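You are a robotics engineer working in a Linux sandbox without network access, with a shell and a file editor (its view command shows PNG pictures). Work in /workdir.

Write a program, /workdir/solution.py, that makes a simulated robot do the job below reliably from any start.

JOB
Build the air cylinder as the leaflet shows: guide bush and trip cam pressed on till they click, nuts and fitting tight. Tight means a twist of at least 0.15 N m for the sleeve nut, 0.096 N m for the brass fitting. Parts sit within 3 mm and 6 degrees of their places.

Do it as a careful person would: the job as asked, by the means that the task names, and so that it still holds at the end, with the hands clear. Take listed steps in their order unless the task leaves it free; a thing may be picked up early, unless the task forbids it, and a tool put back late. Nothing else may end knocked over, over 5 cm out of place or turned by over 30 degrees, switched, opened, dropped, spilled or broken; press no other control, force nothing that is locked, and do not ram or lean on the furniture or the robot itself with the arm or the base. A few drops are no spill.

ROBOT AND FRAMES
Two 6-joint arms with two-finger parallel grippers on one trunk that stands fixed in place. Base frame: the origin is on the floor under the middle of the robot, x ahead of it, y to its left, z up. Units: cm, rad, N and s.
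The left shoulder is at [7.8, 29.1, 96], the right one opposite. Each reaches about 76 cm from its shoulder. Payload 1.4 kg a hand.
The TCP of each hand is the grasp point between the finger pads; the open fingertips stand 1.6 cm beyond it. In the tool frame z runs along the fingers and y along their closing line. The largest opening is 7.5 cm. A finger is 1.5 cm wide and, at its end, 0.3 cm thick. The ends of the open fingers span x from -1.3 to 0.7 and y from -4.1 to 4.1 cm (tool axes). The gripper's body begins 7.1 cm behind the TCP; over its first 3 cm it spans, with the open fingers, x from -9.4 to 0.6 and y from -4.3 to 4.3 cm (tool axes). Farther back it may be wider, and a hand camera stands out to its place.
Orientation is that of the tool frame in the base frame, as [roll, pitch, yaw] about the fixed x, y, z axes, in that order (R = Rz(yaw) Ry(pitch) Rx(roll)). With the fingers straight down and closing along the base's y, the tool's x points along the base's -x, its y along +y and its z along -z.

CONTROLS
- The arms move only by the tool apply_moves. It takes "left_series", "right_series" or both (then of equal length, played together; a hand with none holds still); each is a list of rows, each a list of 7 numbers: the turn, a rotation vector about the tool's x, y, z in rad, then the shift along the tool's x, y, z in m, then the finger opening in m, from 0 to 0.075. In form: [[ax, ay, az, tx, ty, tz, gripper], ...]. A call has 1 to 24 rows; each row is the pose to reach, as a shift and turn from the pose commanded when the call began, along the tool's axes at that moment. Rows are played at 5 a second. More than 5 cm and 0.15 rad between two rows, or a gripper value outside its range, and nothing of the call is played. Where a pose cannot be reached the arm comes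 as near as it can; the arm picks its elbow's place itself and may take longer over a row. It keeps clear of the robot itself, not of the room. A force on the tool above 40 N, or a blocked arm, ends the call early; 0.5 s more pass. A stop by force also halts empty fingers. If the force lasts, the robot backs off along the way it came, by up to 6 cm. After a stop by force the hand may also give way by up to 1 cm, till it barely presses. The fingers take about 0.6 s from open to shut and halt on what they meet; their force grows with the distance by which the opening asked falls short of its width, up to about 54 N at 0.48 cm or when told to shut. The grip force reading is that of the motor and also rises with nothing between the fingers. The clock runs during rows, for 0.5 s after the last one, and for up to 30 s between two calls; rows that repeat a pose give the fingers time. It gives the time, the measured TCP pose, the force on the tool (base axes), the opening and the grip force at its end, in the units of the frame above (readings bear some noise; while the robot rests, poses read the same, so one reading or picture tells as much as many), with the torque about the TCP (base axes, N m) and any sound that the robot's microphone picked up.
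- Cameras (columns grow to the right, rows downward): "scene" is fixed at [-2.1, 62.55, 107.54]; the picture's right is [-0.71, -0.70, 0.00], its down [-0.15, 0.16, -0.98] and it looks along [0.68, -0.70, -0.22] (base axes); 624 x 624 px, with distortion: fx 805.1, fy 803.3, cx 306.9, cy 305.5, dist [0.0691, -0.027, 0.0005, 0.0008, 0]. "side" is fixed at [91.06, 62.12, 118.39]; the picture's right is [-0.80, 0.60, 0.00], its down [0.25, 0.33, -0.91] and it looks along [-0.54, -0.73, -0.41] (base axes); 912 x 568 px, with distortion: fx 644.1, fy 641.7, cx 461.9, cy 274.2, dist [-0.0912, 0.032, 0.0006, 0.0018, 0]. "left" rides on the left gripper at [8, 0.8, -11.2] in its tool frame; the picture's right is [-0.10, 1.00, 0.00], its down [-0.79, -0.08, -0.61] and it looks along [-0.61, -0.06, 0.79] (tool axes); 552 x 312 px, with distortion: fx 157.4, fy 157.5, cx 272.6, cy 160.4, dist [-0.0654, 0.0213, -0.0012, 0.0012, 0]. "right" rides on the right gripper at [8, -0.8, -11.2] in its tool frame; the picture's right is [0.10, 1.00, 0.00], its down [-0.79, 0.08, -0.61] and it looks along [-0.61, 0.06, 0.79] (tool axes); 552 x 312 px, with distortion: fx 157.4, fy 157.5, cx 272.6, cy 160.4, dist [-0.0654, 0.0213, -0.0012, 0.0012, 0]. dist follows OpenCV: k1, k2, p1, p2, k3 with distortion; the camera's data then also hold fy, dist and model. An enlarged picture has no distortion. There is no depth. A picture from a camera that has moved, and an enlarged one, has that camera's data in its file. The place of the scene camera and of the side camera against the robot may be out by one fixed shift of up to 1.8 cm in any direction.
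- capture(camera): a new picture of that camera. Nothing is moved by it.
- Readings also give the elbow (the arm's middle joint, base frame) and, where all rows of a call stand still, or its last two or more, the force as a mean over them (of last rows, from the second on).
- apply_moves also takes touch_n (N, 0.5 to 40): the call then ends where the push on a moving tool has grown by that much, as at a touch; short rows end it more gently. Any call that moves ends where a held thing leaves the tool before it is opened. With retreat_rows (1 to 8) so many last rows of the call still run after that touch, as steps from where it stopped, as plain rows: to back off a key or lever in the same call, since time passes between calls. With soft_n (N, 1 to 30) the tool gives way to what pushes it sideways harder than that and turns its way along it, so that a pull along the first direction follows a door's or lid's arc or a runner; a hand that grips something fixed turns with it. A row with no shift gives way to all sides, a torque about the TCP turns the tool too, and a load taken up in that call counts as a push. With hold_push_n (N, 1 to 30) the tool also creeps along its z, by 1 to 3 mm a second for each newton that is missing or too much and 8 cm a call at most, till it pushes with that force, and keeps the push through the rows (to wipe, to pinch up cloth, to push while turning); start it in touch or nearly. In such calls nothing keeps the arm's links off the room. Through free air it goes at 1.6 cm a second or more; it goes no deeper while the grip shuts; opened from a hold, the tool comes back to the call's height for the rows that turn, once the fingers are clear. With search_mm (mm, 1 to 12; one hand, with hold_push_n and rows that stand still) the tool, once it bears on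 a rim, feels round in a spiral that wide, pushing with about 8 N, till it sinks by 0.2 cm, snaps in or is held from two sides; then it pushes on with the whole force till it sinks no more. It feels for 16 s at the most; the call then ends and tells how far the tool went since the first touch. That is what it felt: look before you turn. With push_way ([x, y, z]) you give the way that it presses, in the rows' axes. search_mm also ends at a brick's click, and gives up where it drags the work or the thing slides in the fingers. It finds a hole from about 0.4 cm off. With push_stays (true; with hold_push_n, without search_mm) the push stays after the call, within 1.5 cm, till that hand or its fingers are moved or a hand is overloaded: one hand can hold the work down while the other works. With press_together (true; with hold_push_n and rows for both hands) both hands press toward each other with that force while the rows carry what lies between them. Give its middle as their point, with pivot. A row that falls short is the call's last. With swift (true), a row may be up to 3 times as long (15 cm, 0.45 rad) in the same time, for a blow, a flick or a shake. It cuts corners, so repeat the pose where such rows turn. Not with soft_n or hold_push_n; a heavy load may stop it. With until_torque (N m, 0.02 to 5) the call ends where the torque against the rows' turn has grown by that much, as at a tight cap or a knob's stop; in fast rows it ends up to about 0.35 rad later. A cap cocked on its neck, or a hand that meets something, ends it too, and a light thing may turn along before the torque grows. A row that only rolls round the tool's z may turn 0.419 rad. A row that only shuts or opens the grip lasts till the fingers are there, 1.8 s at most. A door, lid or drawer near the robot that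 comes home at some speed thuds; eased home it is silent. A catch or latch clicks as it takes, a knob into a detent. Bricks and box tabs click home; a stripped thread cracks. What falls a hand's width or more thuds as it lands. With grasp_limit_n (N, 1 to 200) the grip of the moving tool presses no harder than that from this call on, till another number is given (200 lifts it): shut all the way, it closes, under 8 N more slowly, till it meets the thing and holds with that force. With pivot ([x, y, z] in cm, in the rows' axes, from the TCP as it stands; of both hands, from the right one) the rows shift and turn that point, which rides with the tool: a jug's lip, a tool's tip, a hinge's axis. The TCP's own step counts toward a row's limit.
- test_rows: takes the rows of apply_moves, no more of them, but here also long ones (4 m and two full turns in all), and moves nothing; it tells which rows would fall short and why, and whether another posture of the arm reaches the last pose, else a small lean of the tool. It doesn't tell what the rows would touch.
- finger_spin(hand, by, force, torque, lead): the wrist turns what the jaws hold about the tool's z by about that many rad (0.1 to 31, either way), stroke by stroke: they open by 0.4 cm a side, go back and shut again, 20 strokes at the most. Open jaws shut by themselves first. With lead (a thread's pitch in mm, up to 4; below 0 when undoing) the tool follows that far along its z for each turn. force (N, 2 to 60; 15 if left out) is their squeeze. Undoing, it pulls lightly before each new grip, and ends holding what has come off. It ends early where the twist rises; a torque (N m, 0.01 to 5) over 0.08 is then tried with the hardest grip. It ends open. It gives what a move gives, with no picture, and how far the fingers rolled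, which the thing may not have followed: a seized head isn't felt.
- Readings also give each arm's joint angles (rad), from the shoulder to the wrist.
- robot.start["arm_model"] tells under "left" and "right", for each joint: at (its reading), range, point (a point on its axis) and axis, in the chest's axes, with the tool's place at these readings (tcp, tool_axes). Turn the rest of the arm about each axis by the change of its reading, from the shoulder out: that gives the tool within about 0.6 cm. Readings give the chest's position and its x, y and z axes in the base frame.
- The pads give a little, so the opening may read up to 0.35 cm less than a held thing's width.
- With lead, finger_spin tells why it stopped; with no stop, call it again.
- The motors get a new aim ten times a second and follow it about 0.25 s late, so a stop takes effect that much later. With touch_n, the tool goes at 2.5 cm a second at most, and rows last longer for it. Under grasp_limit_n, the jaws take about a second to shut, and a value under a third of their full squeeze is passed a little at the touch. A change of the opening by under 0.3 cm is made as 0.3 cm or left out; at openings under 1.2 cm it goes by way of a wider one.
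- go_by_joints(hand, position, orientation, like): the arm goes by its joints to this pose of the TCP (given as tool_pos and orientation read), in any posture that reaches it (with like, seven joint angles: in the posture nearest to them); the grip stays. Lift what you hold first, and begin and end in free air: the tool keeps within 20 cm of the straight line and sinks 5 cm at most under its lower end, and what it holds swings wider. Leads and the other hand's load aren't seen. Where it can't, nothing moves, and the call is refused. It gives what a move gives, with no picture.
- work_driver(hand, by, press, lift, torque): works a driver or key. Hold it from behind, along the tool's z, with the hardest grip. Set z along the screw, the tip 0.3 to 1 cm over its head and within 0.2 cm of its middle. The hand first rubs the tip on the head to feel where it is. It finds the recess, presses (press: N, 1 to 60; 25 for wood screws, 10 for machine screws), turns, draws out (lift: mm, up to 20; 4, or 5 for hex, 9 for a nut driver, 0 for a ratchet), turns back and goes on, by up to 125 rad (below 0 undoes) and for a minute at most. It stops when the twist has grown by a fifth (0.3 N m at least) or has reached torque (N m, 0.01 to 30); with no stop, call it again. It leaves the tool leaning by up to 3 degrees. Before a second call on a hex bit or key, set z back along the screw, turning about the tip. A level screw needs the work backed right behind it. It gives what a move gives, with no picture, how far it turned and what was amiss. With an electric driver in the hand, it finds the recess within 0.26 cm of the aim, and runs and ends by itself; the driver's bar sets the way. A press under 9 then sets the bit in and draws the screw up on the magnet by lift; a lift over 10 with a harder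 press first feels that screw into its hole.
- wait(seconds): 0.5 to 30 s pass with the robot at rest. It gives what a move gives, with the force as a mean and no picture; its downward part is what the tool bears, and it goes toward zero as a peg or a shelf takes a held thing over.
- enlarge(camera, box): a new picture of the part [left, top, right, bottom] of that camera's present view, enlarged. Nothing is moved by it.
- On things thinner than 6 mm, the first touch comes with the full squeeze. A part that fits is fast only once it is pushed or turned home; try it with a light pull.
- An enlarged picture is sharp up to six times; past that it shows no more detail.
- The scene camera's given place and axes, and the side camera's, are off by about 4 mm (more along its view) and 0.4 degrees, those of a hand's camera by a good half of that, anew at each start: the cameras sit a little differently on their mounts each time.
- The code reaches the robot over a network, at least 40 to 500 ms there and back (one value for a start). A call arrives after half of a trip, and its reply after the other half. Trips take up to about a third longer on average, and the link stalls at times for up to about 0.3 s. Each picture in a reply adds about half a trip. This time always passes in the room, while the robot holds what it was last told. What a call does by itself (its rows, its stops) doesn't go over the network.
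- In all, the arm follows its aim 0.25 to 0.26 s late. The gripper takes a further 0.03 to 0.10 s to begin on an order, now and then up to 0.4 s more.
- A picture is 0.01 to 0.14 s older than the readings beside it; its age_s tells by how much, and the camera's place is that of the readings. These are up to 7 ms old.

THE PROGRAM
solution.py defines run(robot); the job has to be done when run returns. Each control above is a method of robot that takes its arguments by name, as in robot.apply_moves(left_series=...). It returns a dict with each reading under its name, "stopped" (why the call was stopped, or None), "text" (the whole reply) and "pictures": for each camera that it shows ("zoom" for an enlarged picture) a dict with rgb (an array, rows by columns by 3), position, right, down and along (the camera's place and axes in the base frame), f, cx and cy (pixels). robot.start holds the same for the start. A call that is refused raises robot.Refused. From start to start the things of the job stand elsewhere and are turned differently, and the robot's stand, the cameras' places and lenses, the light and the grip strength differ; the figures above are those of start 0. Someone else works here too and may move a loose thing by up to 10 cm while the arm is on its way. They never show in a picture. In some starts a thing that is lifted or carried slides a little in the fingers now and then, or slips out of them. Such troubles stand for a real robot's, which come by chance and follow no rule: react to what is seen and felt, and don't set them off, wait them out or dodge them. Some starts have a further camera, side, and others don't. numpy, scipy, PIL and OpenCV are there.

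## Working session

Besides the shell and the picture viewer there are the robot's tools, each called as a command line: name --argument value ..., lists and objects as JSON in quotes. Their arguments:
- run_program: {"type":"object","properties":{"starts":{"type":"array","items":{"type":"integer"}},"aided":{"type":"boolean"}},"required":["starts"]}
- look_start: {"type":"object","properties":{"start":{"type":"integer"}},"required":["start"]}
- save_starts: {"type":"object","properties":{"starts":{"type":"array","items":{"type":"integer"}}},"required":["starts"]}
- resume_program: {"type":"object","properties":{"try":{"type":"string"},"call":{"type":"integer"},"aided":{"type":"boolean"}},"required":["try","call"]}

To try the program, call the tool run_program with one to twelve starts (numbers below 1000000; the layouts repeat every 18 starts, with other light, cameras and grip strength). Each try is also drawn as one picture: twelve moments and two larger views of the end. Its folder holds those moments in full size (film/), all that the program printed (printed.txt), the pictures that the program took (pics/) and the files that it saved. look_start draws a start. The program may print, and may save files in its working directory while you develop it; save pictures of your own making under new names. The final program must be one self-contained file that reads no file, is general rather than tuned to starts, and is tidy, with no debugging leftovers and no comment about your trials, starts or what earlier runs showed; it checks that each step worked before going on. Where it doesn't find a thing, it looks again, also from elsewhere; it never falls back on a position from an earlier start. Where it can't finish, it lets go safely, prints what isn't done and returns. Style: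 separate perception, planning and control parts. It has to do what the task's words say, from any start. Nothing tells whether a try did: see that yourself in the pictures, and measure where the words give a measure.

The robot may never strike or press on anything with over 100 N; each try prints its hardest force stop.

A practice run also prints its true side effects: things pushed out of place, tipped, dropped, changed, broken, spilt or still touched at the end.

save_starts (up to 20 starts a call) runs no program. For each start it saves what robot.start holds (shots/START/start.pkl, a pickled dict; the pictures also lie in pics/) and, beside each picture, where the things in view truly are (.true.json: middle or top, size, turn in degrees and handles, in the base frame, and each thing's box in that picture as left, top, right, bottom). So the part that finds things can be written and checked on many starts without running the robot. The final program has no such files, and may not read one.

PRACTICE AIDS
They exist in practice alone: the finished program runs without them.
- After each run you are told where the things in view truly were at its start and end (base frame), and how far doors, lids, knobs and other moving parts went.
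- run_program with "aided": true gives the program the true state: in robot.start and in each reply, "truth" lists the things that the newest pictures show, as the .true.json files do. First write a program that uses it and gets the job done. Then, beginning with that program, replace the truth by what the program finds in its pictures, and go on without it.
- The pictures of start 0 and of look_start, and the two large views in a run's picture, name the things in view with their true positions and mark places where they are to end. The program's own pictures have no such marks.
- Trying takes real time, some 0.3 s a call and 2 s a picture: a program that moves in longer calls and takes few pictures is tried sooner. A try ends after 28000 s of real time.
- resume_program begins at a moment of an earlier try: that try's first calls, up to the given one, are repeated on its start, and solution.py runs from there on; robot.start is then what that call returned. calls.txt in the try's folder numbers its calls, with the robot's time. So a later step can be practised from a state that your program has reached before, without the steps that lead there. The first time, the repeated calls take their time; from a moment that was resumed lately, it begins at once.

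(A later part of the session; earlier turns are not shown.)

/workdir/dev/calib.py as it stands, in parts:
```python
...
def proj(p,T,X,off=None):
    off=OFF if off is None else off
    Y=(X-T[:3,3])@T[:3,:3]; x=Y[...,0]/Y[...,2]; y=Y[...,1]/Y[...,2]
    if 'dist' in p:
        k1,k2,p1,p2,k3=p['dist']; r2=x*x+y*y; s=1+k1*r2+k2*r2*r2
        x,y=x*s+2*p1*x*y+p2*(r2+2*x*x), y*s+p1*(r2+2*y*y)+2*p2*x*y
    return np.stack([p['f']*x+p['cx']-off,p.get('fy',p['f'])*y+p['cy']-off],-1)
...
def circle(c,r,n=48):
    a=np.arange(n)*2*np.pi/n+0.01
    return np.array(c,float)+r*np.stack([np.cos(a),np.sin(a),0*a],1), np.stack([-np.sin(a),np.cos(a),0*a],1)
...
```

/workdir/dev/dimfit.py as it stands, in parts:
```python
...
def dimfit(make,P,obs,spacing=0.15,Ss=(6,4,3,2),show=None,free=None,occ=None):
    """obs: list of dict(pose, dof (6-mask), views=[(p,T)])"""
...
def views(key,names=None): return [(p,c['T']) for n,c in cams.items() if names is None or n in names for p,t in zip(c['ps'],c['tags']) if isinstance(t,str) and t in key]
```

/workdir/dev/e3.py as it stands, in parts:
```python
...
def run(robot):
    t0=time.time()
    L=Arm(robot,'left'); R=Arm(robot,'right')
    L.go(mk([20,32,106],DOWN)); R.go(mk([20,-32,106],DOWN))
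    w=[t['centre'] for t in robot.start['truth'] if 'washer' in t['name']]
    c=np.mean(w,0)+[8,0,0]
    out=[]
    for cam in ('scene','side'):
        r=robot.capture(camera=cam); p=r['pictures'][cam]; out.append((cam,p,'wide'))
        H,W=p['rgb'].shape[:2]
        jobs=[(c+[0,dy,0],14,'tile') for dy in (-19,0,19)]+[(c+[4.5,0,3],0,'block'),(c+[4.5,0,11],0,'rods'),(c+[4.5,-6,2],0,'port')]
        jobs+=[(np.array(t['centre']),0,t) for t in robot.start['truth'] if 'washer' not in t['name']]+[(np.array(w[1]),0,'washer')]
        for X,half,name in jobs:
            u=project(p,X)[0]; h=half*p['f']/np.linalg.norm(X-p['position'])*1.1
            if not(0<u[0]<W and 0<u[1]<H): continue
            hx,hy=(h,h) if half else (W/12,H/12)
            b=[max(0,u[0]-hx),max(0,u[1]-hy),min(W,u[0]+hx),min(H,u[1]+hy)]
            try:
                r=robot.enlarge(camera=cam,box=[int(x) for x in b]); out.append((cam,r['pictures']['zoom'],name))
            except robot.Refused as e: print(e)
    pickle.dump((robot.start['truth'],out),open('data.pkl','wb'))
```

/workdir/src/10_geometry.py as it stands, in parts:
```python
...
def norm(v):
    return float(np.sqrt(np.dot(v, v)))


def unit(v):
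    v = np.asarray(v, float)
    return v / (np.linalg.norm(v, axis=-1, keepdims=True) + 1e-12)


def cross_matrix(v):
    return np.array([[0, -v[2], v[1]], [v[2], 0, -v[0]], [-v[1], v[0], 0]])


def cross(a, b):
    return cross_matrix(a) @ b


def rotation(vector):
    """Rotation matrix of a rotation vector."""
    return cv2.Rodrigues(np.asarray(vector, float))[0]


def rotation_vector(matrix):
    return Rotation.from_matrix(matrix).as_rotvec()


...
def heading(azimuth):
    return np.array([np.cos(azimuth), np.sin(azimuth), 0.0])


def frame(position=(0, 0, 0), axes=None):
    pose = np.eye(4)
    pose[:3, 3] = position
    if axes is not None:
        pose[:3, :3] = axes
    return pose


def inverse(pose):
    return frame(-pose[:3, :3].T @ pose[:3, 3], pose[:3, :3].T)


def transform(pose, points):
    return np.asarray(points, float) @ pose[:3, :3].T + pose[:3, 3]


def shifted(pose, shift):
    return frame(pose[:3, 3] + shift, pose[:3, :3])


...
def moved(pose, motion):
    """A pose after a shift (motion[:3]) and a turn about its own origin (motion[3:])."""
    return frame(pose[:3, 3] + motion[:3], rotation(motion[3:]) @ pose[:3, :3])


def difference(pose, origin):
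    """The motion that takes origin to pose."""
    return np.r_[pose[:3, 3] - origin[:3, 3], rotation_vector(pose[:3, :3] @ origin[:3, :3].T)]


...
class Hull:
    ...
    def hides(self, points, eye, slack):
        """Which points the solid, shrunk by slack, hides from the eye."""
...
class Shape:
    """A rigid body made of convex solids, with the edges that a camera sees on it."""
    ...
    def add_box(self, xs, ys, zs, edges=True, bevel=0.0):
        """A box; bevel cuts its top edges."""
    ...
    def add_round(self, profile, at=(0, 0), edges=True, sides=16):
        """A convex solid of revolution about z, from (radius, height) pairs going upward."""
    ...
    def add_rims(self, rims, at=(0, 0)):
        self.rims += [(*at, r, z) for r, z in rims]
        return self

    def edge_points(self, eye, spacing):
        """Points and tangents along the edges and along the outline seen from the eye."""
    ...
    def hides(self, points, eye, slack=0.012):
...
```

View /tmp/a.png

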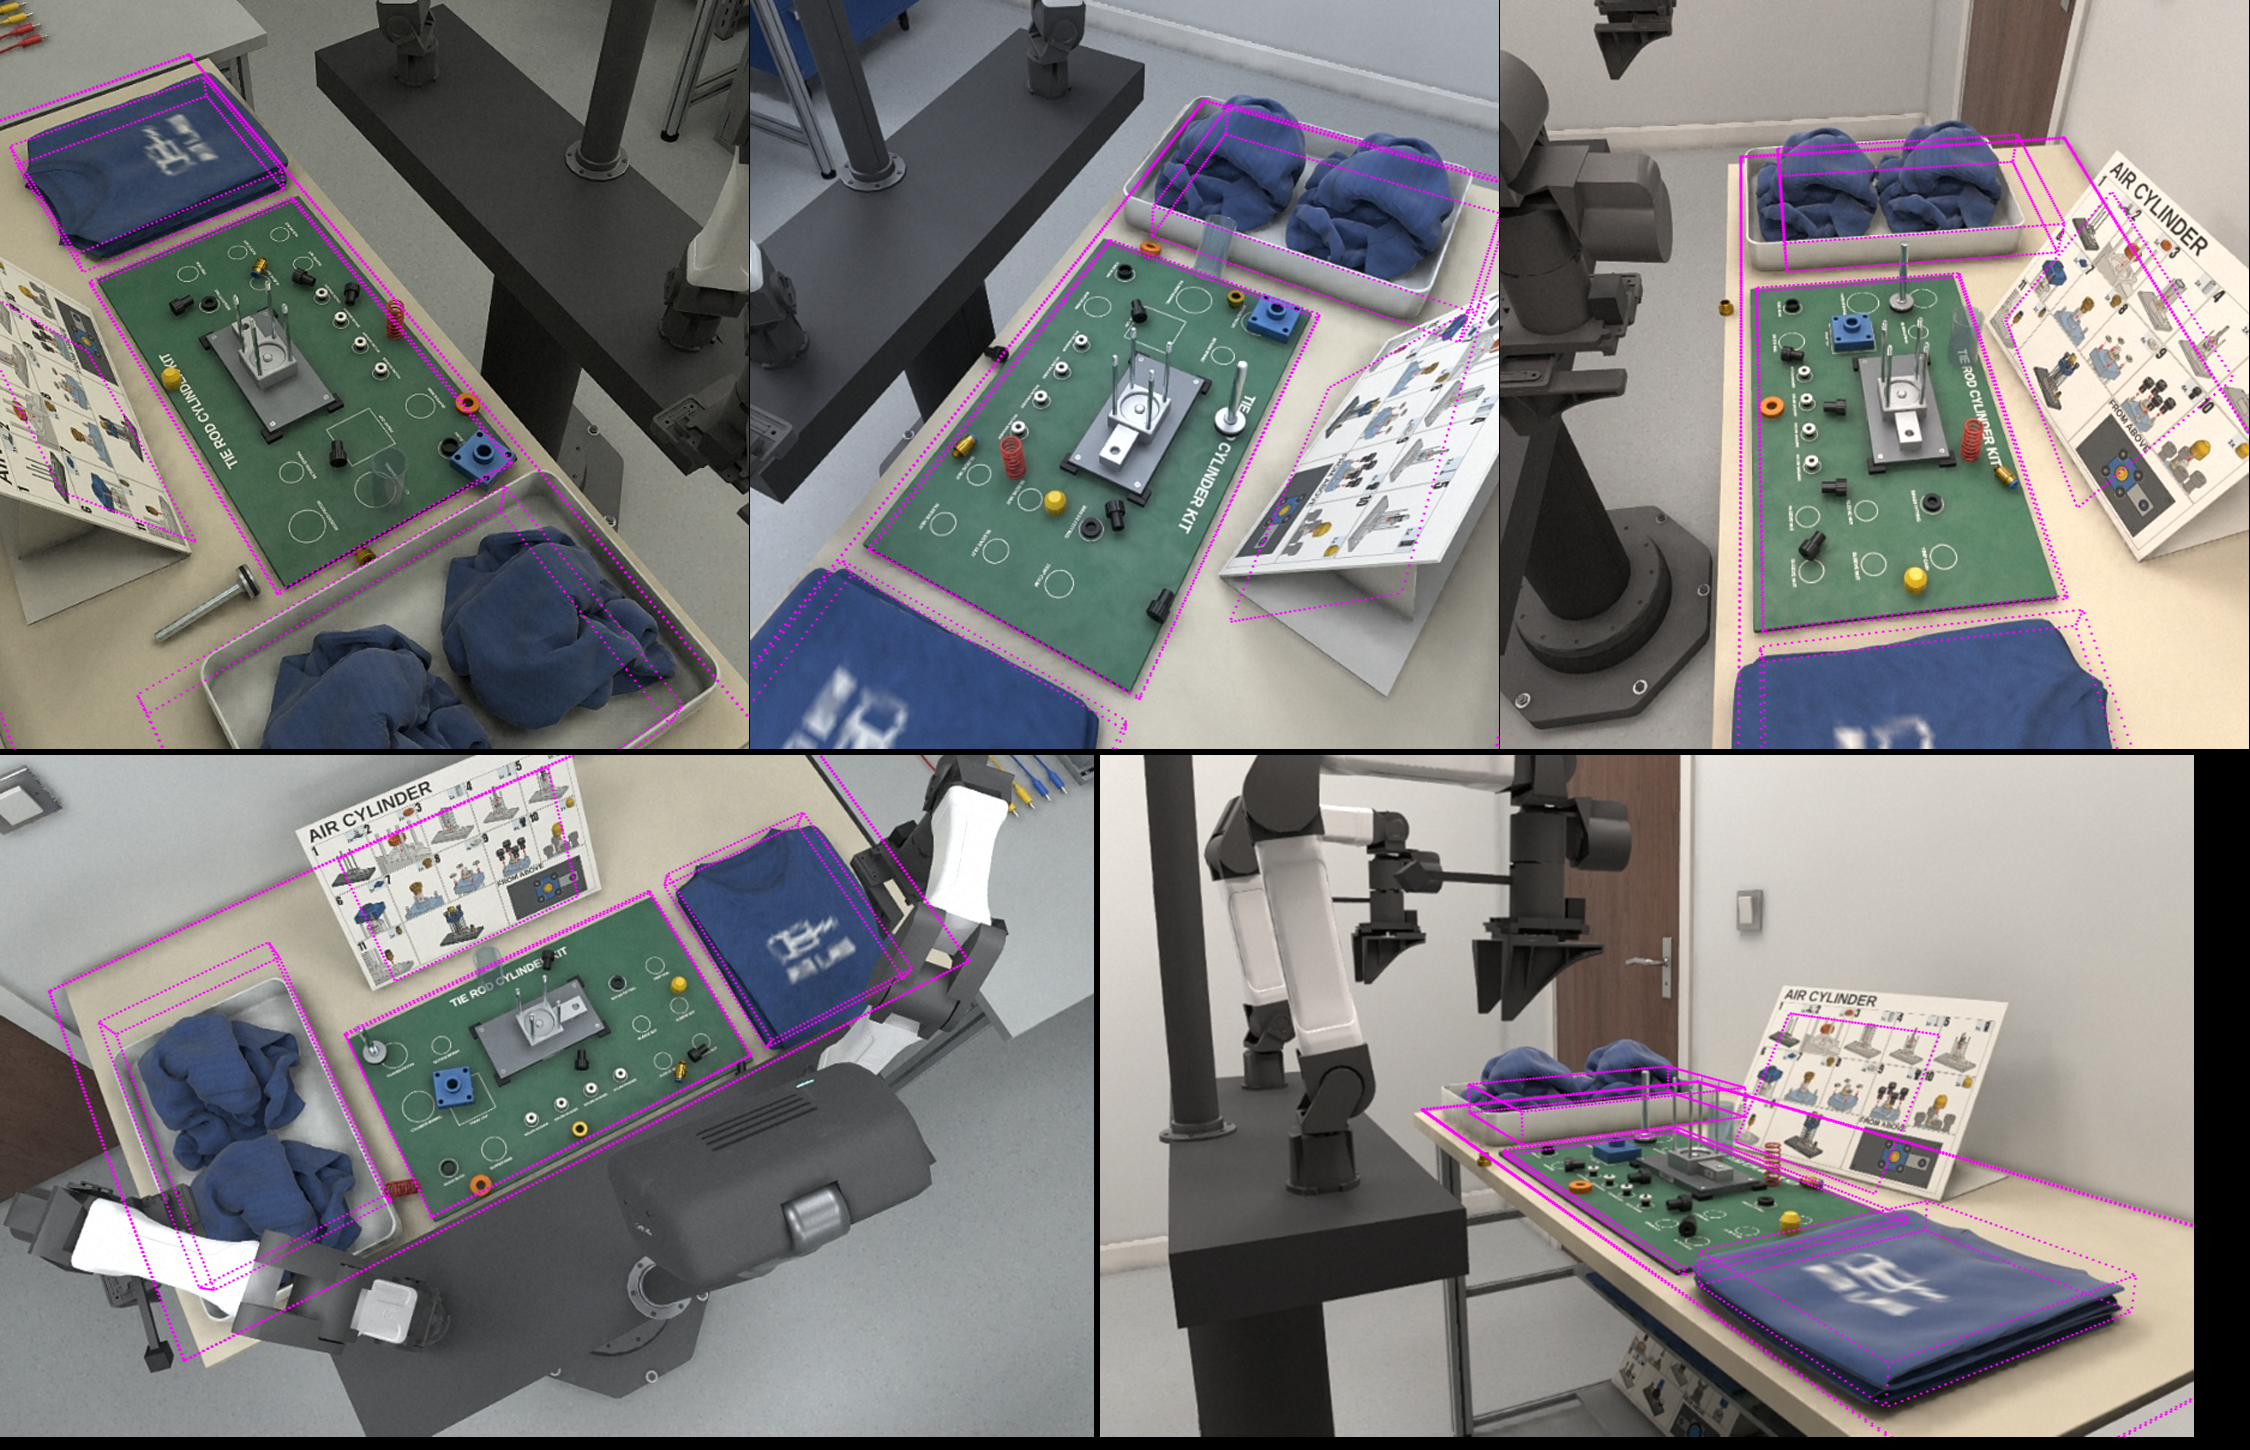

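```bash
cd /workdir && cat > /tmp/c8.py <<'EOF'
exec(open('/workdir/dev/dimfit.py').read())
c2={c['name']:c for c in pickle.load(open('dev/cams2.pkl','rb'))}; c2.update(cams)
V=dict(A=('start4/scene',0,0),B=('start14scene',750,0),C=('start13scene',1500,0),D=('start3/side',0,755),E=('start13side',1100,755))
def tri(name,base=False,z=None,**k):
    def f(X):
        r=[]
        for v,u in k.items():
            n,ox,oy=V[v]; c=c2[n]; r+=list(proj(c['ps'][0],c['T'],X-(c['o'] if base else 0))-((np.array(u)-[ox,oy]+.5)/1.2-.5))
        if z is not None: r.append((X[2]-z)*100)
        return r
    r=least_squares(f,[10,0,80] if base else [0,0,0]); print(name,r.x.round(1),abs(r.fun).max().round(1))
tri('leaf bl',A=(190,549),C=(1990,321),D=(373,989))
tri('leaf br',B=(1221,575),C=(2141,558),D=(601,890),E=(1941,1198))
tri('leaf tl',C=(2116,151),D=(296,830),E=(1783,985))
tri('leaf tr',B=(1440,561),E=(2008,1002))
tri('leaf foot',z=-.8,A=(24,623)); tri('leaf foot',z=-.8,B=(1388,695))
tri('shelf ft',True,A=(316,50),E=(1468,1209)); tri('shelf fb',True,A=(317,84),E=(1468,1272)); tri('shelf bt',True,A=(440,3),E=(1170,1224))
tri('table corner',C=(1729,165),D=(207,1366),E=(1414,1114))
tri('table edge',z=-.8,A=(748,660)); tri('table edge',z=-.8,C=(1712,740));tri('table edge',z=-.8,B=(900,470))
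tri('mat',C=(1755,632),B=(864,546),A=(296,197)); tri('mat',C=(2060,597),B=(1131,689),A=(97,278)); tri('mat',A=(284,586),B=(1312,311),D=(350,1033))
for z in (4,5):
  tri('tray rim',z=z,C=(1800,243)); tri('tray rim',z=z,A=(380,555)); tri('tray rim',z=z,B=(1300,272)); tri('tray rim',z=z,D=(340,1105));
  tri('tray rim front',z=z,A=(640,560)); tri('tray rim back',z=z,A=(225,725)); tri('tray back',z=z,D=(190,1007))
tri('tray foot',z=-.8,C=(1800,268));tri('tray foot',z=-.8,B=(1300,298))
tri('cloth top',C=(1815,122),E=(1515,1047)); tri('cloth top',C=(1940,121),E=(1625,1038))
for z in (-.8,3):
  tri('shirt',z=z,C=(2040,620)); tri('shirt',z=z,C=(1800,648)); tri('shirt',z=z,B=(980,635)); tri('shirt',z=z,A=(180,228))
EOF
python3 /tmp/c8.py
```

```text
leaf bl [19.1 18.5 -1.4] 11.1
leaf br [ 19.9 -20.5   1.8] 61.8
leaf tl [32.  20.8 25.4] 10.3
leaf tr [ 31.1 -18.8  28.2] 41.8
leaf foot [39.5 16.  -0.8] 0.0
leaf foot [ 35.1 -16.3  -0.8] 0.0
shelf ft [ 16.3 -43.4  85.7] 2.2
shelf fb [ 16.2 -43.2  79.6] 0.4
shelf bt [ -7.3 -41.7  87.5] 4.5
table corner [-23.8  67.2  -1.1] 0.2
table edge [-25.8  61.3  -0.8] 0.0
table edge [-23.9 -37.7  -0.8] 0.0
table edge [-22.4 -18.5  -0.8] 0.0
mat [-19.7 -28.   -0.4] 0.5
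mat [ 13.  -27.9   0. ] 1.7
mat [13.1 27.7  0.3] 2.9
tray rim [-11.4  33.5   4. ] 0.0
tray rim [ 2.7 32.   4. ] 0.0
tray rim [ 9.6 30.4  4. ] 0.0
tray rim [ 1.9 32.9  4. ] 0.0
tray rim front [-21.5  47.6   4. ] 0.0
tray rim back [25.8 39.6  4. ] 0.0
tray back [27.9 48.   4. ] 0.0
tray rim [-11.4  32.1   5. ] 0.0
tray rim [ 3.  32.5  5. ] 0.0
tray rim [ 9.7 29.3  5. ] 0.0
tray rim [ 1.5 32.8  5. ] 0.0
tray rim front [-21.   47.9   5. ] 0.0
tray rim back [25.8 40.   5. ] 0.0
tray back [27.3 47.8  5. ] 0.0
tray foot [-11.7  33.1  -0.8] 0.0
tray foot [10.6 30.5 -0.8] 0.0
cloth top [-6.7 55.3 13. ] 1.4
cloth top [14.5 50.7 14.1] 3.0
shirt [ 10.5 -30.1  -0.8] 0.0
shirt [-15.2 -30.1  -0.8] 0.0
shirt [ -3.1 -30.1  -0.8] 0.0
shirt [ -1.8 -31.7  -0.8] 0.0
shirt [  9.3 -31.6   3. ] 0.0
shirt [-15.  -31.7   3. ] 0.0
shirt [ -1.9 -30.8   3. ] 0.0
shirt [ -0.6 -27.9   3. ] 0.0
```

```bash
cd /workdir && cat > src/20_kit.py <<'EOF'

# =============================================================================================
# The kit: dimensions of the mat, the fixture and the parts
# =============================================================================================

MAT_X, MAT_Y, TABLE_Z, TABLE_FRONT = (-20.0, 13.0), (-28.0, 28.0), -0.8, -23.8
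WASHER_PEGS = [(-12.5, y) for y in (7.8, 2.6, -2.6, -7.8)]
BUSH_HOLDER, FITTING_HOLDER = (-13.5, 22.5), (1.5, -15.0)
PRINTED_CIRCLES = ([(7, 22.5, 2.145), (5, 15, 1.475), (-2.5, 22.5, 2.47), (*BUSH_HOLDER, 1.42),
                    (-14, 15, 1.872), (*FITTING_HOLDER, 1.365), (1.5, -22, 1.475)]
                   + [(x, y, 1.365) for x in (-6.5, -13.5) for y in (-15, -22)]
                   + [(x, y, 1.075) for x, y in WASHER_PEGS])
PRINTED_SQUARE, PRINT_Z, PRINT_WIDTH = (-5.0, 15.0, 3.172), 0.02, 0.11
TIE_RODS = [(x, y) for x in (2.2, -2.2) for y in (2.2, -2.2)]
TIE_ROD_TOP, BLOCK_TOP, RECESS_FLOOR = 14.7, 3.8, 3.3
PORT, PORT_TOP = (0.0, -6.4), 3.14


def printed_pattern():
    pattern = Shape()
    pattern.rims = [(x, y, r, PRINT_Z) for x, y, r in PRINTED_CIRCLES]
    x, y, half = PRINTED_SQUARE
    corners = [(x + a * half, y + b * half, PRINT_Z) for a, b in ((-1, -1), (1, -1), (1, 1), (-1, 1))]
    pattern.lines = [(corners[i], corners[i - 1]) for i in range(4)]
    return pattern


def fixture_shape():
    """The base with its tie rods, and the pegs and holders that stand on the mat."""
    shape = Shape().add_box((-4.7, 4.7), (-9.1, 9.1), (0, 1.42), edges=False)
    shape.add_box((-2.9, 2.9), (-2.9, 2.9), (1.42, BLOCK_TOP), bevel=0.1).add_rims([(2.39, BLOCK_TOP)])
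    shape.add_box((-1.4, 1.4), (-7.8, -2.9), (1.42, PORT_TOP)).add_rims([(0.56, PORT_TOP)], PORT)
    for at in TIE_RODS:
        shape.add_round([(0.29, BLOCK_TOP), (0.29, TIE_ROD_TOP - 0.14), (0.17, TIE_ROD_TOP)], at, sides=10)
    for x, y in itertools.product((-1, 1), repeat=2):
        shape.add_box(sorted((3.4 * x, 5.7 * x)), sorted((7.9 * y, 10.1 * y)), (0, 1.0), edges=False)
    for at in WASHER_PEGS:
        shape.add_round([(0.56, 0), (0.56, 0.9)], at, sides=10)
        shape.add_round([(0.29, 0.9), (0.29, 1.55)], at, edges=False, sides=6)
    shape.add_round([(1.15, 0), (1.15, 1.0)], BUSH_HOLDER)
    shape.add_round([(1.05, 0), (1.05, 0.75)], FITTING_HOLDER)
    return shape


PATTERN, FIXTURE = printed_pattern(), fixture_shape()
MAT = Shape().add_box(MAT_X, MAT_Y, (TABLE_Z, 0))
EOF
cat > src/30_vision.py <<'EOF'

# =============================================================================================
# Perception: cameras, and the fit of a model's edges to pictures
# =============================================================================================

def camera_pose(picture):
    """The pose in the base frame that the robot gives for a picture's camera."""
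    u, _, vt = np.linalg.svd(np.array([picture["right"], picture["down"], picture["along"]], float).T)
    return frame(picture["position"], u @ vt)


class View:
    """A picture and the pose of its camera."""

    def __init__(self, picture, pose):
        self.rgb = np.ascontiguousarray(picture["rgb"][..., :3])
        self.pose = pose
        self.focal = np.array([picture["f"], picture.get("fy", picture["f"])], float)
        self.centre = np.array([picture["cx"], picture["cy"]], float) - 0.5
        self.distortion = np.array(picture.get("dist", np.zeros(5)), float)
        self.size = np.array(self.rgb.shape[1::-1])
        self.tone = 16 * np.sqrt(self.rgb.astype(np.float32) + 4)

    @property
    def eye(self):
        return self.pose[:3, 3]

    def project(self, points):
        """Pixels of points; what is behind the camera or far to its side lands outside the picture."""
        local = (np.asarray(points, float) - self.eye) @ self.pose[:3, :3]
        depth = np.maximum(local[..., 2], 1e-3)
        x, y = local[..., 0] / depth, local[..., 1] / depth
        if self.distortion.any():
            k1, k2, p1, p2, k3 = self.distortion
            r2 = np.minimum(x * x + y * y, 1.6 * np.sum((self.size / 2 / self.focal) ** 2))
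            radial = 1 + r2 * (k1 + r2 * (k2 + r2 * k3))
            x, y = np.clip(x, -9, 9), np.clip(y, -9, 9)
            x, y = (x * radial + 2 * p1 * x * y + p2 * (r2 + 2 * x * x),
                    y * radial + 2 * p2 * x * y + p1 * (r2 + 2 * y * y))
        pixels = np.stack([x, y], -1) * self.focal + self.centre
        return np.where(local[..., 2:] > 0.5, np.clip(pixels, -9e3, 9e3), -9e3)

    def rays(self, pixels):
        """Directions in which pixels look."""
        flat = (np.asarray(pixels, float).reshape(-1, 1, 2) - self.centre) / self.focal
        if self.distortion.any():
            flat = cv2.undistortPoints(flat, np.eye(3), self.distortion)
        return unit(np.c_[flat[:, 0], np.ones(len(flat))] @ self.pose[:3, :3].T)

    def shows(self, pixels, border=0):
        return ((pixels >= border) & (pixels <= self.size - 1 - border)).all(-1)

    def scale_at(self, point):
        """Pixels per cm at a point."""
        return self.focal[0] / max(3.0, (point - self.eye) @ self.pose[:3, 2])


def sample(image, pixels):
    """Bilinear samples of an image at a 2-D array of pixels."""
    pixels = np.asarray(pixels, np.float32)
    return cv2.remap(image, pixels[..., 0], pixels[..., 1], cv2.INTER_LINEAR, borderMode=cv2.BORDER_REPLICATE)


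def hidden_by(bodies, points, eye, slack=0.012):
    """Which points any of the bodies, given as (shape, pose), hides from the eye."""
    hidden = np.zeros(len(points), bool)
    for shape, pose in bodies:
        back = inverse(pose)
        hidden |= shape.hides(transform(back, points), transform(back, eye), slack)
    return hidden


def visible_edges(view, shape, pose, occluders, spacing):
    """Points and tangents of those edges of a body that the view shows."""
    eye = transform(inverse(pose), view.eye)
    local, tangents = shape.edge_points(eye, spacing)
    points = transform(pose, local)
    keep = np.flatnonzero(view.shows(view.project(points), 3))
    keep = keep[~shape.hides(local[keep], eye)]
    keep = keep[~hidden_by(occluders, points[keep], view.eye)]
    return points[keep], tangents[keep] @ pose[:3, :3].T


class Marks:
    """What a picture shows across the expected edges of a model.

    For each model point: the offsets (pixels along the edge's normal) and strengths of the
    clearest steps or white lines near it, and how its own offset changes as the point moves.
    """

    CANDIDATES, STEP = 4, 0.5

    def __init__(self, view, points, tangents, reach, line_width=None, weight=1.0):
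        pixels = view.project(points)
        along = unit(view.project(points + 0.01 * tangents) - pixels)
        across = along[:, ::-1] * [-1, 1]
        slopes = [((view.project(points + 0.01 * axis) - pixels) * across).sum(1) / 0.01 for axis in np.eye(3)]
        self.points, self.slopes, self.reach, self.weight = points, np.stack(slopes, 1), reach, weight
        blur = 0.8 if line_width is None else float(np.clip(0.35 * line_width, 0.8, 3.0))
        offsets = np.arange(-reach - 3 * blur, reach + 3 * blur + 0.01, self.STEP)
        grid = pixels[:, None] + across[:, None] * offsets[None, :, None]
        profiles = sum(sample(view.tone, grid + slide * along[:, None]) for slide in (-1.3, 0, 1.3)) / 3
        if line_width is None:
            slope = gaussian_filter1d(profiles, blur / self.STEP, axis=1, order=1) / self.STEP
            response = np.sqrt((slope ** 2).mean(2))
        else:
            bend = gaussian_filter1d(profiles[..., 0], blur / self.STEP, axis=1, order=2)
            response = -bend * (blur / self.STEP) ** 2
        left, middle, right = response[:, :-2], response[:, 1:-1], response[:, 2:]
        peaks = np.where((middle > left) & (middle >= right) & (np.abs(offsets[1:-1]) <= reach)
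                         & view.shows(grid[:, 1:-1], 2), np.maximum(middle, 0), 0)
        places = offsets[1:-1] + self.STEP * 0.5 * (left - right) / np.minimum(left - 2 * middle + right, -1e-6)
        best = np.argsort(-peaks, axis=1)[:, :self.CANDIDATES]
        heights = np.take_along_axis(peaks, best, 1)
        self.offsets = np.clip(np.take_along_axis(places, best, 1), -2 * reach, 2 * reach)
        self.strengths = heights ** 2 / (heights ** 2 + 3.0 ** 2 + (0.3 * heights[:, :1]) ** 2)

    def jacobian(self, about):
        """Change of the offsets as the points shift and turn about a place."""
        return np.c_[self.slopes, np.cross(self.points - about, self.slopes)]


class Fit:
    """A fitted pose, its covariance, and how many of the expected edge points were found."""

    def __init__(self, pose, covariance, expected, found):
        self.pose, self.covariance, self.expected, self.found = pose, covariance, expected, found
        self.share = found / max(expected, 1)

    def spread_at(self, point):
        """Standard deviation of a point that rides with the pose, in its worst direction."""
        lever = np.c_[np.eye(3), -cross_matrix(point - self.pose[:3, 3])]
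        return float(np.sqrt(np.linalg.eigvalsh(lever @ self.covariance @ lever.T)[-1]))


def stiffness(shift, turn, axes=None):
    """Information matrix of a pose known to within these spreads along and about the given axes."""
    axes = np.kron(np.eye(2), np.eye(3) if axes is None else axes)
    return axes @ np.diag(1 / np.r_[np.ones(3) * shift, np.ones(3) * turn] ** 2) @ axes.T


def align(pose, find_marks, tolerances, prior_information, prior=None, sign=1):
    """Moves a pose until the model's edges lie on those of the pictures.

    find_marks(pose, tolerance) gives the Marks for a pose. With sign -1 the pose is that of the
    camera and the model stands still.
    """
    prior = pose if prior is None else prior
    information, expected, found = prior_information, 0, 0.0
    for tolerance in tolerances:
        marks = find_marks(pose, tolerance)
        if not marks:
            break
        jacobian = sign * np.vstack([m.jacobian(pose[:3, 3]) for m in marks])
        offsets, strengths = np.vstack([m.offsets for m in marks]), np.vstack([m.strengths for m in marks])
        reach = np.concatenate([np.full(len(m.points), m.reach) for m in marks])
        trust = np.concatenate([np.full(len(m.points), m.weight) for m in marks])
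        pull = prior_information @ difference(prior, pose)
        motion = np.zeros(6)
        for share in (0.6, 0.6, 0.45, 0.45, 0.33, 0.33, 0.25, 0.25):
            width = np.maximum(share * reach, 0.7)
            match = strengths * np.exp(-0.5 * ((offsets - (jacobian @ motion)[:, None]) / width[:, None]) ** 2)
            total = match.sum(1)
            target = (match * offsets).sum(1) / (total + 1e-9)
            weight = trust * total / (total + 0.25) / (1.0 + width ** 2)
            information = prior_information + jacobian.T @ (jacobian * weight[:, None])
            motion = np.linalg.solve(information, pull + jacobian.T @ (weight * target))
        pose = moved(pose, motion)
        expected, found = float(trust.sum()), float(trust @ match.max(1))
    return Fit(pose, np.linalg.inv(information), expected, found)


def body_marks(view, shape, pose, occluders, tolerance, weight=1.0, line_width=None, pixel_spacing=4):
    """Marks of one body in one view, as a list; tolerance is how far off it may be, in cm."""
    scale = view.scale_at(pose[:3, 3])
    points, tangents = visible_edges(view, shape, pose, occluders, np.clip(pixel_spacing / scale, 0.06, 0.6))
    if len(points) < 4:
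        return []
    scale = view.scale_at(np.median(points, 0))
    return [Marks(view, points, tangents, float(np.clip(tolerance * scale, 1.6, 24)),
                  line_width and line_width * scale, weight)]


def fit_camera(views, pose, prior_information, tolerances, landmarks=(), carried=(), occluders=()):
    """Finds the pose of the camera that took the views.

    landmarks are further bodies of known pose, occluders only hide things, and carried bodies
    (posed in the camera's frame) ride with the camera.
    """
    def find_marks(candidate, tolerance):
        fixed = [(FIXTURE, np.eye(4)), *landmarks]
        others = [*occluders] + [(shape, candidate @ place) for shape, place in carried]
        marks = []
        for view in views:
            view.pose = candidate
            marks += body_marks(view, PATTERN, np.eye(4), fixed + others, tolerance, 1.0, PRINT_WIDTH)
            if tolerance > 0.25:
                marks += body_marks(view, MAT, np.eye(4), fixed + others, tolerance, 0.5)
            for body in fixed:
                marks += body_marks(view, *body, [b for b in fixed if b is not body] + others, tolerance, 0.5)
        return marks

    fit = align(pose, find_marks, tolerances, prior_information, sign=-1)
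    for view in views:
        view.pose = fit.pose
    return fit
EOF
cat > dev/lib.py <<'EOF'
import sys, glob, pickle, json, time, os
from PIL import Image
for _f in sorted(glob.glob('/workdir/src/*.py')): exec(compile(open(_f).read(),_f,'exec'))
np.set_printoptions(precision=3,suppress=True,linewidth=200)
def dots(view,X,im=None,scale=1,col=(255,0,255),r=10):
    if im is None: im=cv2.resize(view.rgb,None,fx=scale,fy=scale,interpolation=cv2.INTER_CUBIC)
    for u in (view.project(X)+0.5)*scale-0.5:
        if abs(u).max()<5e3: cv2.circle(im,(int(round(u[0]*16)),int(round(u[1]*16))),r,col,-1,cv2.LINE_AA,4)
    return im
def show(view,bodies,scale=1,im=None,col=(255,0,255),px=5,occ=()):
    for b in bodies:
        X,_=visible_edges(view,*b,[o for o in list(bodies)+list(occ) if o is not b],np.clip(px/scale/view.scale_at(b[1][:3,3]),0.04,0.8)); im=dots(view,X,im,scale,col)
    return im
def sheet(ims,cols,path='/tmp/a.png',width=None):
    h=max(i.shape[0] for i in ims); w=max(i.shape[1] for i in ims); rows=-(-len(ims)//cols); W=np.zeros((rows*h,cols*w,3),np.uint8)
    for k,i in enumerate(ims): W[k//cols*h:k//cols*h+i.shape[0],k%cols*w:k%cols*w+i.shape[1]]=i
    if width: W=cv2.resize(W,None,fx=width/W.shape[1],fy=width/W.shape[1],interpolation=cv2.INTER_AREA)
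    Image.fromarray(W).save(path)
def label(im,t): cv2.putText(im,str(t),(5,18),0,0.6,(255,255,0),2); return im
def shot(s):
    st=pickle.load(open(f'/workdir/shots/{s}/start.pkl','rb')); T={}
    for c in st['pictures']:
        for t in json.load(open(f'/workdir/shots/{s}/pics/000_{c}.true.json'))['things']: T[(t['name'],tuple(t['centre']))]=t
    tr=list(T.values()); o=np.mean([t['centre'] for t in tr if 'washer' in t['name']],0)+[12.5,0,-1.1]
    return st,tr,o
EOF
cat > /tmp/t1.py <<'EOF'
exec(open('/workdir/dev/lib.py').read())
out={}
for s in range(18):
    st,tr,o=shot(s)
    for c in ('scene','side'):
        p=st['pictures'][c]; T0=shifted(camera_pose(p),-o); v=View(p,T0); t=time.time()
        f=fit_camera([v],T0,stiffness(1.5,0.01),(2.5,1.5,0.8,0.4,0.2,0.1))
        print(s,c,'%.2f n%d sp %.3f t%.2f'%(f.share,f.expected,f.spread_at(np.array([0,0,10.])),time.time()-t),difference(f.pose,T0)*[1,1,1,57,57,57]); out[s,c]=(f.pose,f.share)
pickle.dump(out,open('dev/fixed.pkl','wb'))
EOF
python3 /tmp/t1.py
```

```text
0 scene 0.66 n628 sp 0.089 t0.19 [ 0.245 -1.006 -0.539 -0.136 -0.26  -0.076]
0 side 0.66 n571 sp 0.082 t0.18 [ 0.169 -0.514 -0.131  0.157 -0.156  0.077]
1 scene 0.62 n503 sp 0.179 t0.14 [ 0.512  0.533 -0.076  0.259 -0.168  0.058]
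1 side 0.66 n550 sp 0.117 t0.13 [ 0.567  1.001 -0.364  0.039  0.178  0.   ]
2 scene 0.64 n623 sp 0.095 t0.18 [-1.188  0.013 -0.114  0.12   0.201 -0.086]
2 side 0.60 n502 sp 0.440 t0.14 [-1.12   0.156 -0.094  0.112 -0.141  0.281]
3 scene 0.69 n535 sp 0.093 t0.13 [-0.395 -1.15  -0.69   0.164  0.084 -0.192]
3 side 0.57 n544 sp 0.188 t0.11 [ 0.539 -0.489 -0.592 -0.11   0.238 -0.251]
4 scene 0.73 n516 sp 0.161 t0.12 [-0.89  -0.842 -0.611  0.065 -0.449 -0.008]
4 side 0.58 n534 sp 0.125 t0.18 [-0.68  -1.072 -0.482  0.162 -0.026 -0.026]
5 scene 0.67 n515 sp 0.153 t0.16 [ 1.303 -0.387 -1.012  0.27   0.251  0.063]
5 side 0.51 n537 sp 0.168 t0.13 [-0.199  0.522  0.871  0.428 -0.145  0.571]
6 scene 0.65 n502 sp 0.209 t0.12 [ 0.245 -0.227 -0.308 -0.193 -0.297 -0.457]
6 side 0.68 n572 sp 0.114 t0.14 [ 0.252 -1.063 -0.385 -0.    -0.008 -0.19 ]
7 scene 0.67 n508 sp 0.180 t0.12 [-0.442  0.488  0.069  0.236 -0.076 -0.073]
7 side 0.66 n530 sp 0.126 t0.13 [-0.339  0.561 -0.36   0.073 -0.211  0.091]
8 scene 0.59 n524 sp 0.335 t0.11 [-0.22  -0.128  0.281 -0.354  0.015 -0.466]
8 side 0.63 n556 sp 0.123 t0.14 [-0.872  0.061 -0.659 -0.147 -0.417  0.085]
9 scene 0.70 n521 sp 0.108 t0.12 [-0.52   0.506 -0.427 -0.085 -0.358 -0.341]
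9 side 0.65 n533 sp 0.116 t0.14 [-0.972  0.423 -0.884 -0.245 -0.217 -0.045]
10 scene 0.58 n596 sp 0.093 t0.14 [-0.76   0.077 -0.786  0.005  0.023 -0.041]
10 side 0.67 n550 sp 0.113 t0.13 [-0.947  0.119 -0.685 -0.108  0.015  0.075]
11 scene 0.73 n528 sp 0.102 t0.16 [-1.023 -0.451 -0.628  0.11   0.312 -0.321]
11 side 0.64 n572 sp 0.119 t0.13 [-1.231 -0.464 -0.389 -0.041 -0.068 -0.108]
12 scene 0.66 n584 sp 0.094 t0.14 [ 0.324 -0.343 -0.655  0.015 -0.176 -0.09 ]
12 side 0.63 n568 sp 0.115 t0.15 [ 0.659 -0.3   -0.515 -0.221 -0.173  0.186]
13 scene 0.70 n522 sp 0.126 t0.13 [-0.117 -1.457 -0.449  0.156 -0.414 -0.165]
13 side 0.55 n498 sp 0.265 t0.12 [-0.002 -1.238 -0.379 -0.343 -0.041  0.036]
14 scene 0.72 n535 sp 0.098 t0.14 [-0.475  0.896 -1.035  0.189 -0.152 -0.15 ]
14 side 0.66 n519 sp 0.124 t0.14 [-0.557  0.494 -0.71   0.173 -0.307  0.25 ]
15 scene 0.70 n513 sp 0.203 t0.13 [-0.708 -0.069 -0.286 -0.623  0.078 -0.449]
15 side 0.67 n561 sp 0.104 t0.13 [-0.47  -0.138 -0.271  0.    -0.11  -0.054]
16 scene 0.68 n592 sp 0.104 t0.13 [ 0.734  1.022 -0.637  0.199 -0.397  0.17 ]
16 side 0.62 n565 sp 0.099 t0.14 [ 0.795  0.129 -0.799 -0.116  0.062 -0.125]
17 scene 0.58 n506 sp 0.132 t0.12 [ 0.746  0.23  -0.411 -0.192 -0.289  0.22 ]
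17 side 0.59 n590 sp 0.108 t0.15 [ 0.373  0.254 -0.279 -0.011 -0.123 -0.078]
```

```bash
cd /workdir && cat > src/50_kinematics.py <<'EOF'

# =============================================================================================
# Planning: the arm's kinematics
# =============================================================================================

class Chain:
    """Kinematics of one arm in the base frame.

    Its six angles are azimuth, shoulder, elbow, wrist pitch, wrist yaw and roll; the last two are
    zero when the tool lies in the arm's plane with its x toward the robot.
    """

    def __init__(self, model, chest):
        foot, shoulder, _, elbow, wrist, on_yaw, on_roll = np.array(model["point"], float)
        at, axes = np.array(model["at"], float), np.array(model["axis"], float)
        radial = unit((shoulder - foot) * [1, 1, 0])
        self.base = chest + [foot[0], foot[1], shoulder[2]]
        self.offset = (shoulder - foot) @ radial
        self.upper, self.fore = norm(elbow - shoulder), norm(wrist - elbow)
        self.crank = at[1] + at[3] - np.arctan2((wrist - elbow) @ radial, (wrist - elbow)[2])
        hub = on_roll + axes[6] * ((on_yaw - on_roll) @ axes[6])
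        self.neck = norm(hub - wrist)
        self.tcp = np.array(model["tool_axes"], float) @ (np.array(model["tcp"], float) - hub)
        limits = np.array(model["range"], float)[[0, 1, 3, 4, 5, 6]]
        limits[0] = sorted(limits[0] * np.sign(axes[0][2]))
        limits[4] -= limits[4].mean()
        self.low, self.high = limits.T

    def links(self, angles):
        """Places of shoulder, elbow, wrist and hub (where yaw and roll axes meet), and the tool's pose."""
        radial = heading(angles[0])

        def direction(lean):
            return np.sin(lean) * radial + np.cos(lean) * Z_AXIS

        pitch = angles[1] + angles[2] + angles[3]
        shoulder = self.base + self.offset * radial
        elbow = shoulder + self.upper * direction(angles[1])
        wrist = elbow + self.fore * direction(angles[1] + angles[2] - self.crank)
        hub = wrist + self.neck * direction(pitch)
        axes = np.array([direction(pitch + np.pi / 2), cross(Z_AXIS, radial), direction(pitch)]).T
        axes = axes @ rotation(X_AXIS * angles[4]) @ rotation(Z_AXIS * angles[5])
        return np.array([shoulder, elbow, wrist, hub]), frame(hub + axes @ self.tcp, axes)

    def pose(self, angles):
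        return self.links(angles)[1]

    def angles(self, pose):
        """The angles for a tool pose, whatever the limits; beyond reach the elbow's is far below them."""
        axes = pose[:3, :3]
        hub = pose[:3, 3] - axes @ self.tcp - self.base
        azimuth = np.arctan2(hub[1], hub[0])
        radial, lateral = heading(azimuth), heading(azimuth + np.pi / 2)
        pitch = np.arctan2(axes[:, 2] @ radial, axes[2, 2]) % (2 * np.pi)
        yaw = -np.arcsin(np.clip(axes[:, 2] @ lateral, -1, 1))
        inward = np.cos(pitch) * radial - np.sin(pitch) * Z_AXIS
        roll = np.arctan2(-axes[:, 1] @ inward, axes[:, 0] @ inward)
        out = hub @ radial - self.offset - self.neck * np.sin(pitch)
        up = hub[2] - self.neck * np.cos(pitch)
        cosine = (out * out + up * up - self.upper ** 2 - self.fore ** 2) / (2 * self.upper * self.fore)
        bend = np.arccos(np.clip(cosine, -1, 1))
        shoulder = np.arctan2(out, up) - np.arctan2(self.fore * np.sin(bend), self.upper + self.fore * np.cos(bend))
        elbow = bend + self.crank
        return np.array([azimuth, shoulder, elbow if cosine < 1 else -cosine, pitch - shoulder - elbow, yaw, roll])

    def leeway(self, angles):
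        """How far the angles are from the limits and from the stretched-out elbow."""
        return float(min((angles - self.low).min(), (self.high - angles).min(), angles[2] - self.crank - 0.2))


def tool_axes(azimuth, tilt):
    """Tool orientation with a level closing line, whose fingers lean by tilt from straight down toward azimuth."""
    return rotation(Z_AXIS * azimuth) @ rotation(Y_AXIS * (np.pi - tilt))
EOF
cat > dev/e4.py <<'EOF'
import pickle
def rpose(r,h): return frame(r[h+'_tool_pos'],Rotation.from_euler('xyz',r[h+'_orientation']).as_matrix())
class A:
    def __init__(s,robot,h):
        s.robot=robot; s.h=h; s.r=robot.start; s.cmd=rpose(s.r,h); s.g=0.075; s.ch=Chain(robot.start['arm_model'][h],np.array(robot.start['chest position']))
    def play(s,Ts,**k):
        rows=[]
        for T in Ts:
            D=inverse(s.cmd)@T; rows.append([float(x) for x in [*rotation_vector(D[:3,:3]),*D[:3,3]/100,s.g]])
        s.r=s.robot.apply_moves(**{s.h+'_series':rows},**k); s.cmd=Ts[-1]
        if s.r['stopped'] or 'out of reach' in s.r['text']: print(s.r['text']); s.cmd=rpose(s.r,s.h)
    def go(s,T):
        a,b=s.ch.angles(s.cmd),s.ch.angles(T)
        for n in range(1,100):
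            Ts=[s.ch.pose(a+(b-a)*i/n) for i in range(n+1)]; d=np.array([difference(x,y) for x,y in zip(Ts,Ts[1:])])
            if np.linalg.norm(d[:,:3],axis=1).max()<3.5 and np.linalg.norm(d[:,3:],axis=1).max()<0.13: break
        for i in range(1,len(Ts),24): s.play(Ts[i:i+24])
        return Ts
def run(robot):
    o=np.mean([t['centre'] for t in robot.start['truth'] if 'washer' in t['name']],0)+[12.5,0,-1.1]
    rng=np.random.default_rng(1); out=[]; arms={h:A(robot,h) for h in('left','right')}
    for h,a in arms.items():
        print(vars(a.ch), a.ch.angles(a.cmd), robot.start[h+'_joint angles'])
        a.park=frame([22,45 if h=='left' else -45,102],tool_axes(0.6 if h=='left' else -0.6,0.1)); a.go(a.park)
    for h,a in arms.items():
        n=0
        while n<22:
            p=o+[rng.uniform(-16,6),rng.uniform(-8,20)*(1 if h=='left' else -1),rng.uniform(19,23)]
            az=np.arctan2(*(p-a.ch.base)[1::-1])+rng.uniform(-1.3,1.3)*(n%2)
            T=frame(p,tool_axes(az,rng.uniform(0,0.8))); q=a.ch.angles(T)
            if a.ch.leeway(q)<0.05: continue
            q0=a.ch.angles(a.cmd)
            if min(a.ch.pose(q0+(q-q0)*t)[2,3] for t in np.linspace(0,1,9))<o[2]+18.5: continue
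            a.g=0.075 if n%4<2 else 0.0
            a.go(T); n+=1; r=a.r; p=robot.capture(camera=h)['pictures'][h]
            robot.wait(seconds=0.5); r2=robot.wait(seconds=0.5); p2=robot.capture(camera=h)['pictures'][h] if n<6 else None
            r2.pop('truth',None); r.pop('truth',None)
            out.append(dict(h=h,cmd=a.cmd,r=r,r2=r2,p=p,p2=p2))
        a.go(a.park)
    pickle.dump((o,robot.start['arm_model'],robot.start['chest position'],out),open('data.pkl','wb'))
EOF
cat src/*.py dev/e4.py > solution.py
```

```text
(no output)
```

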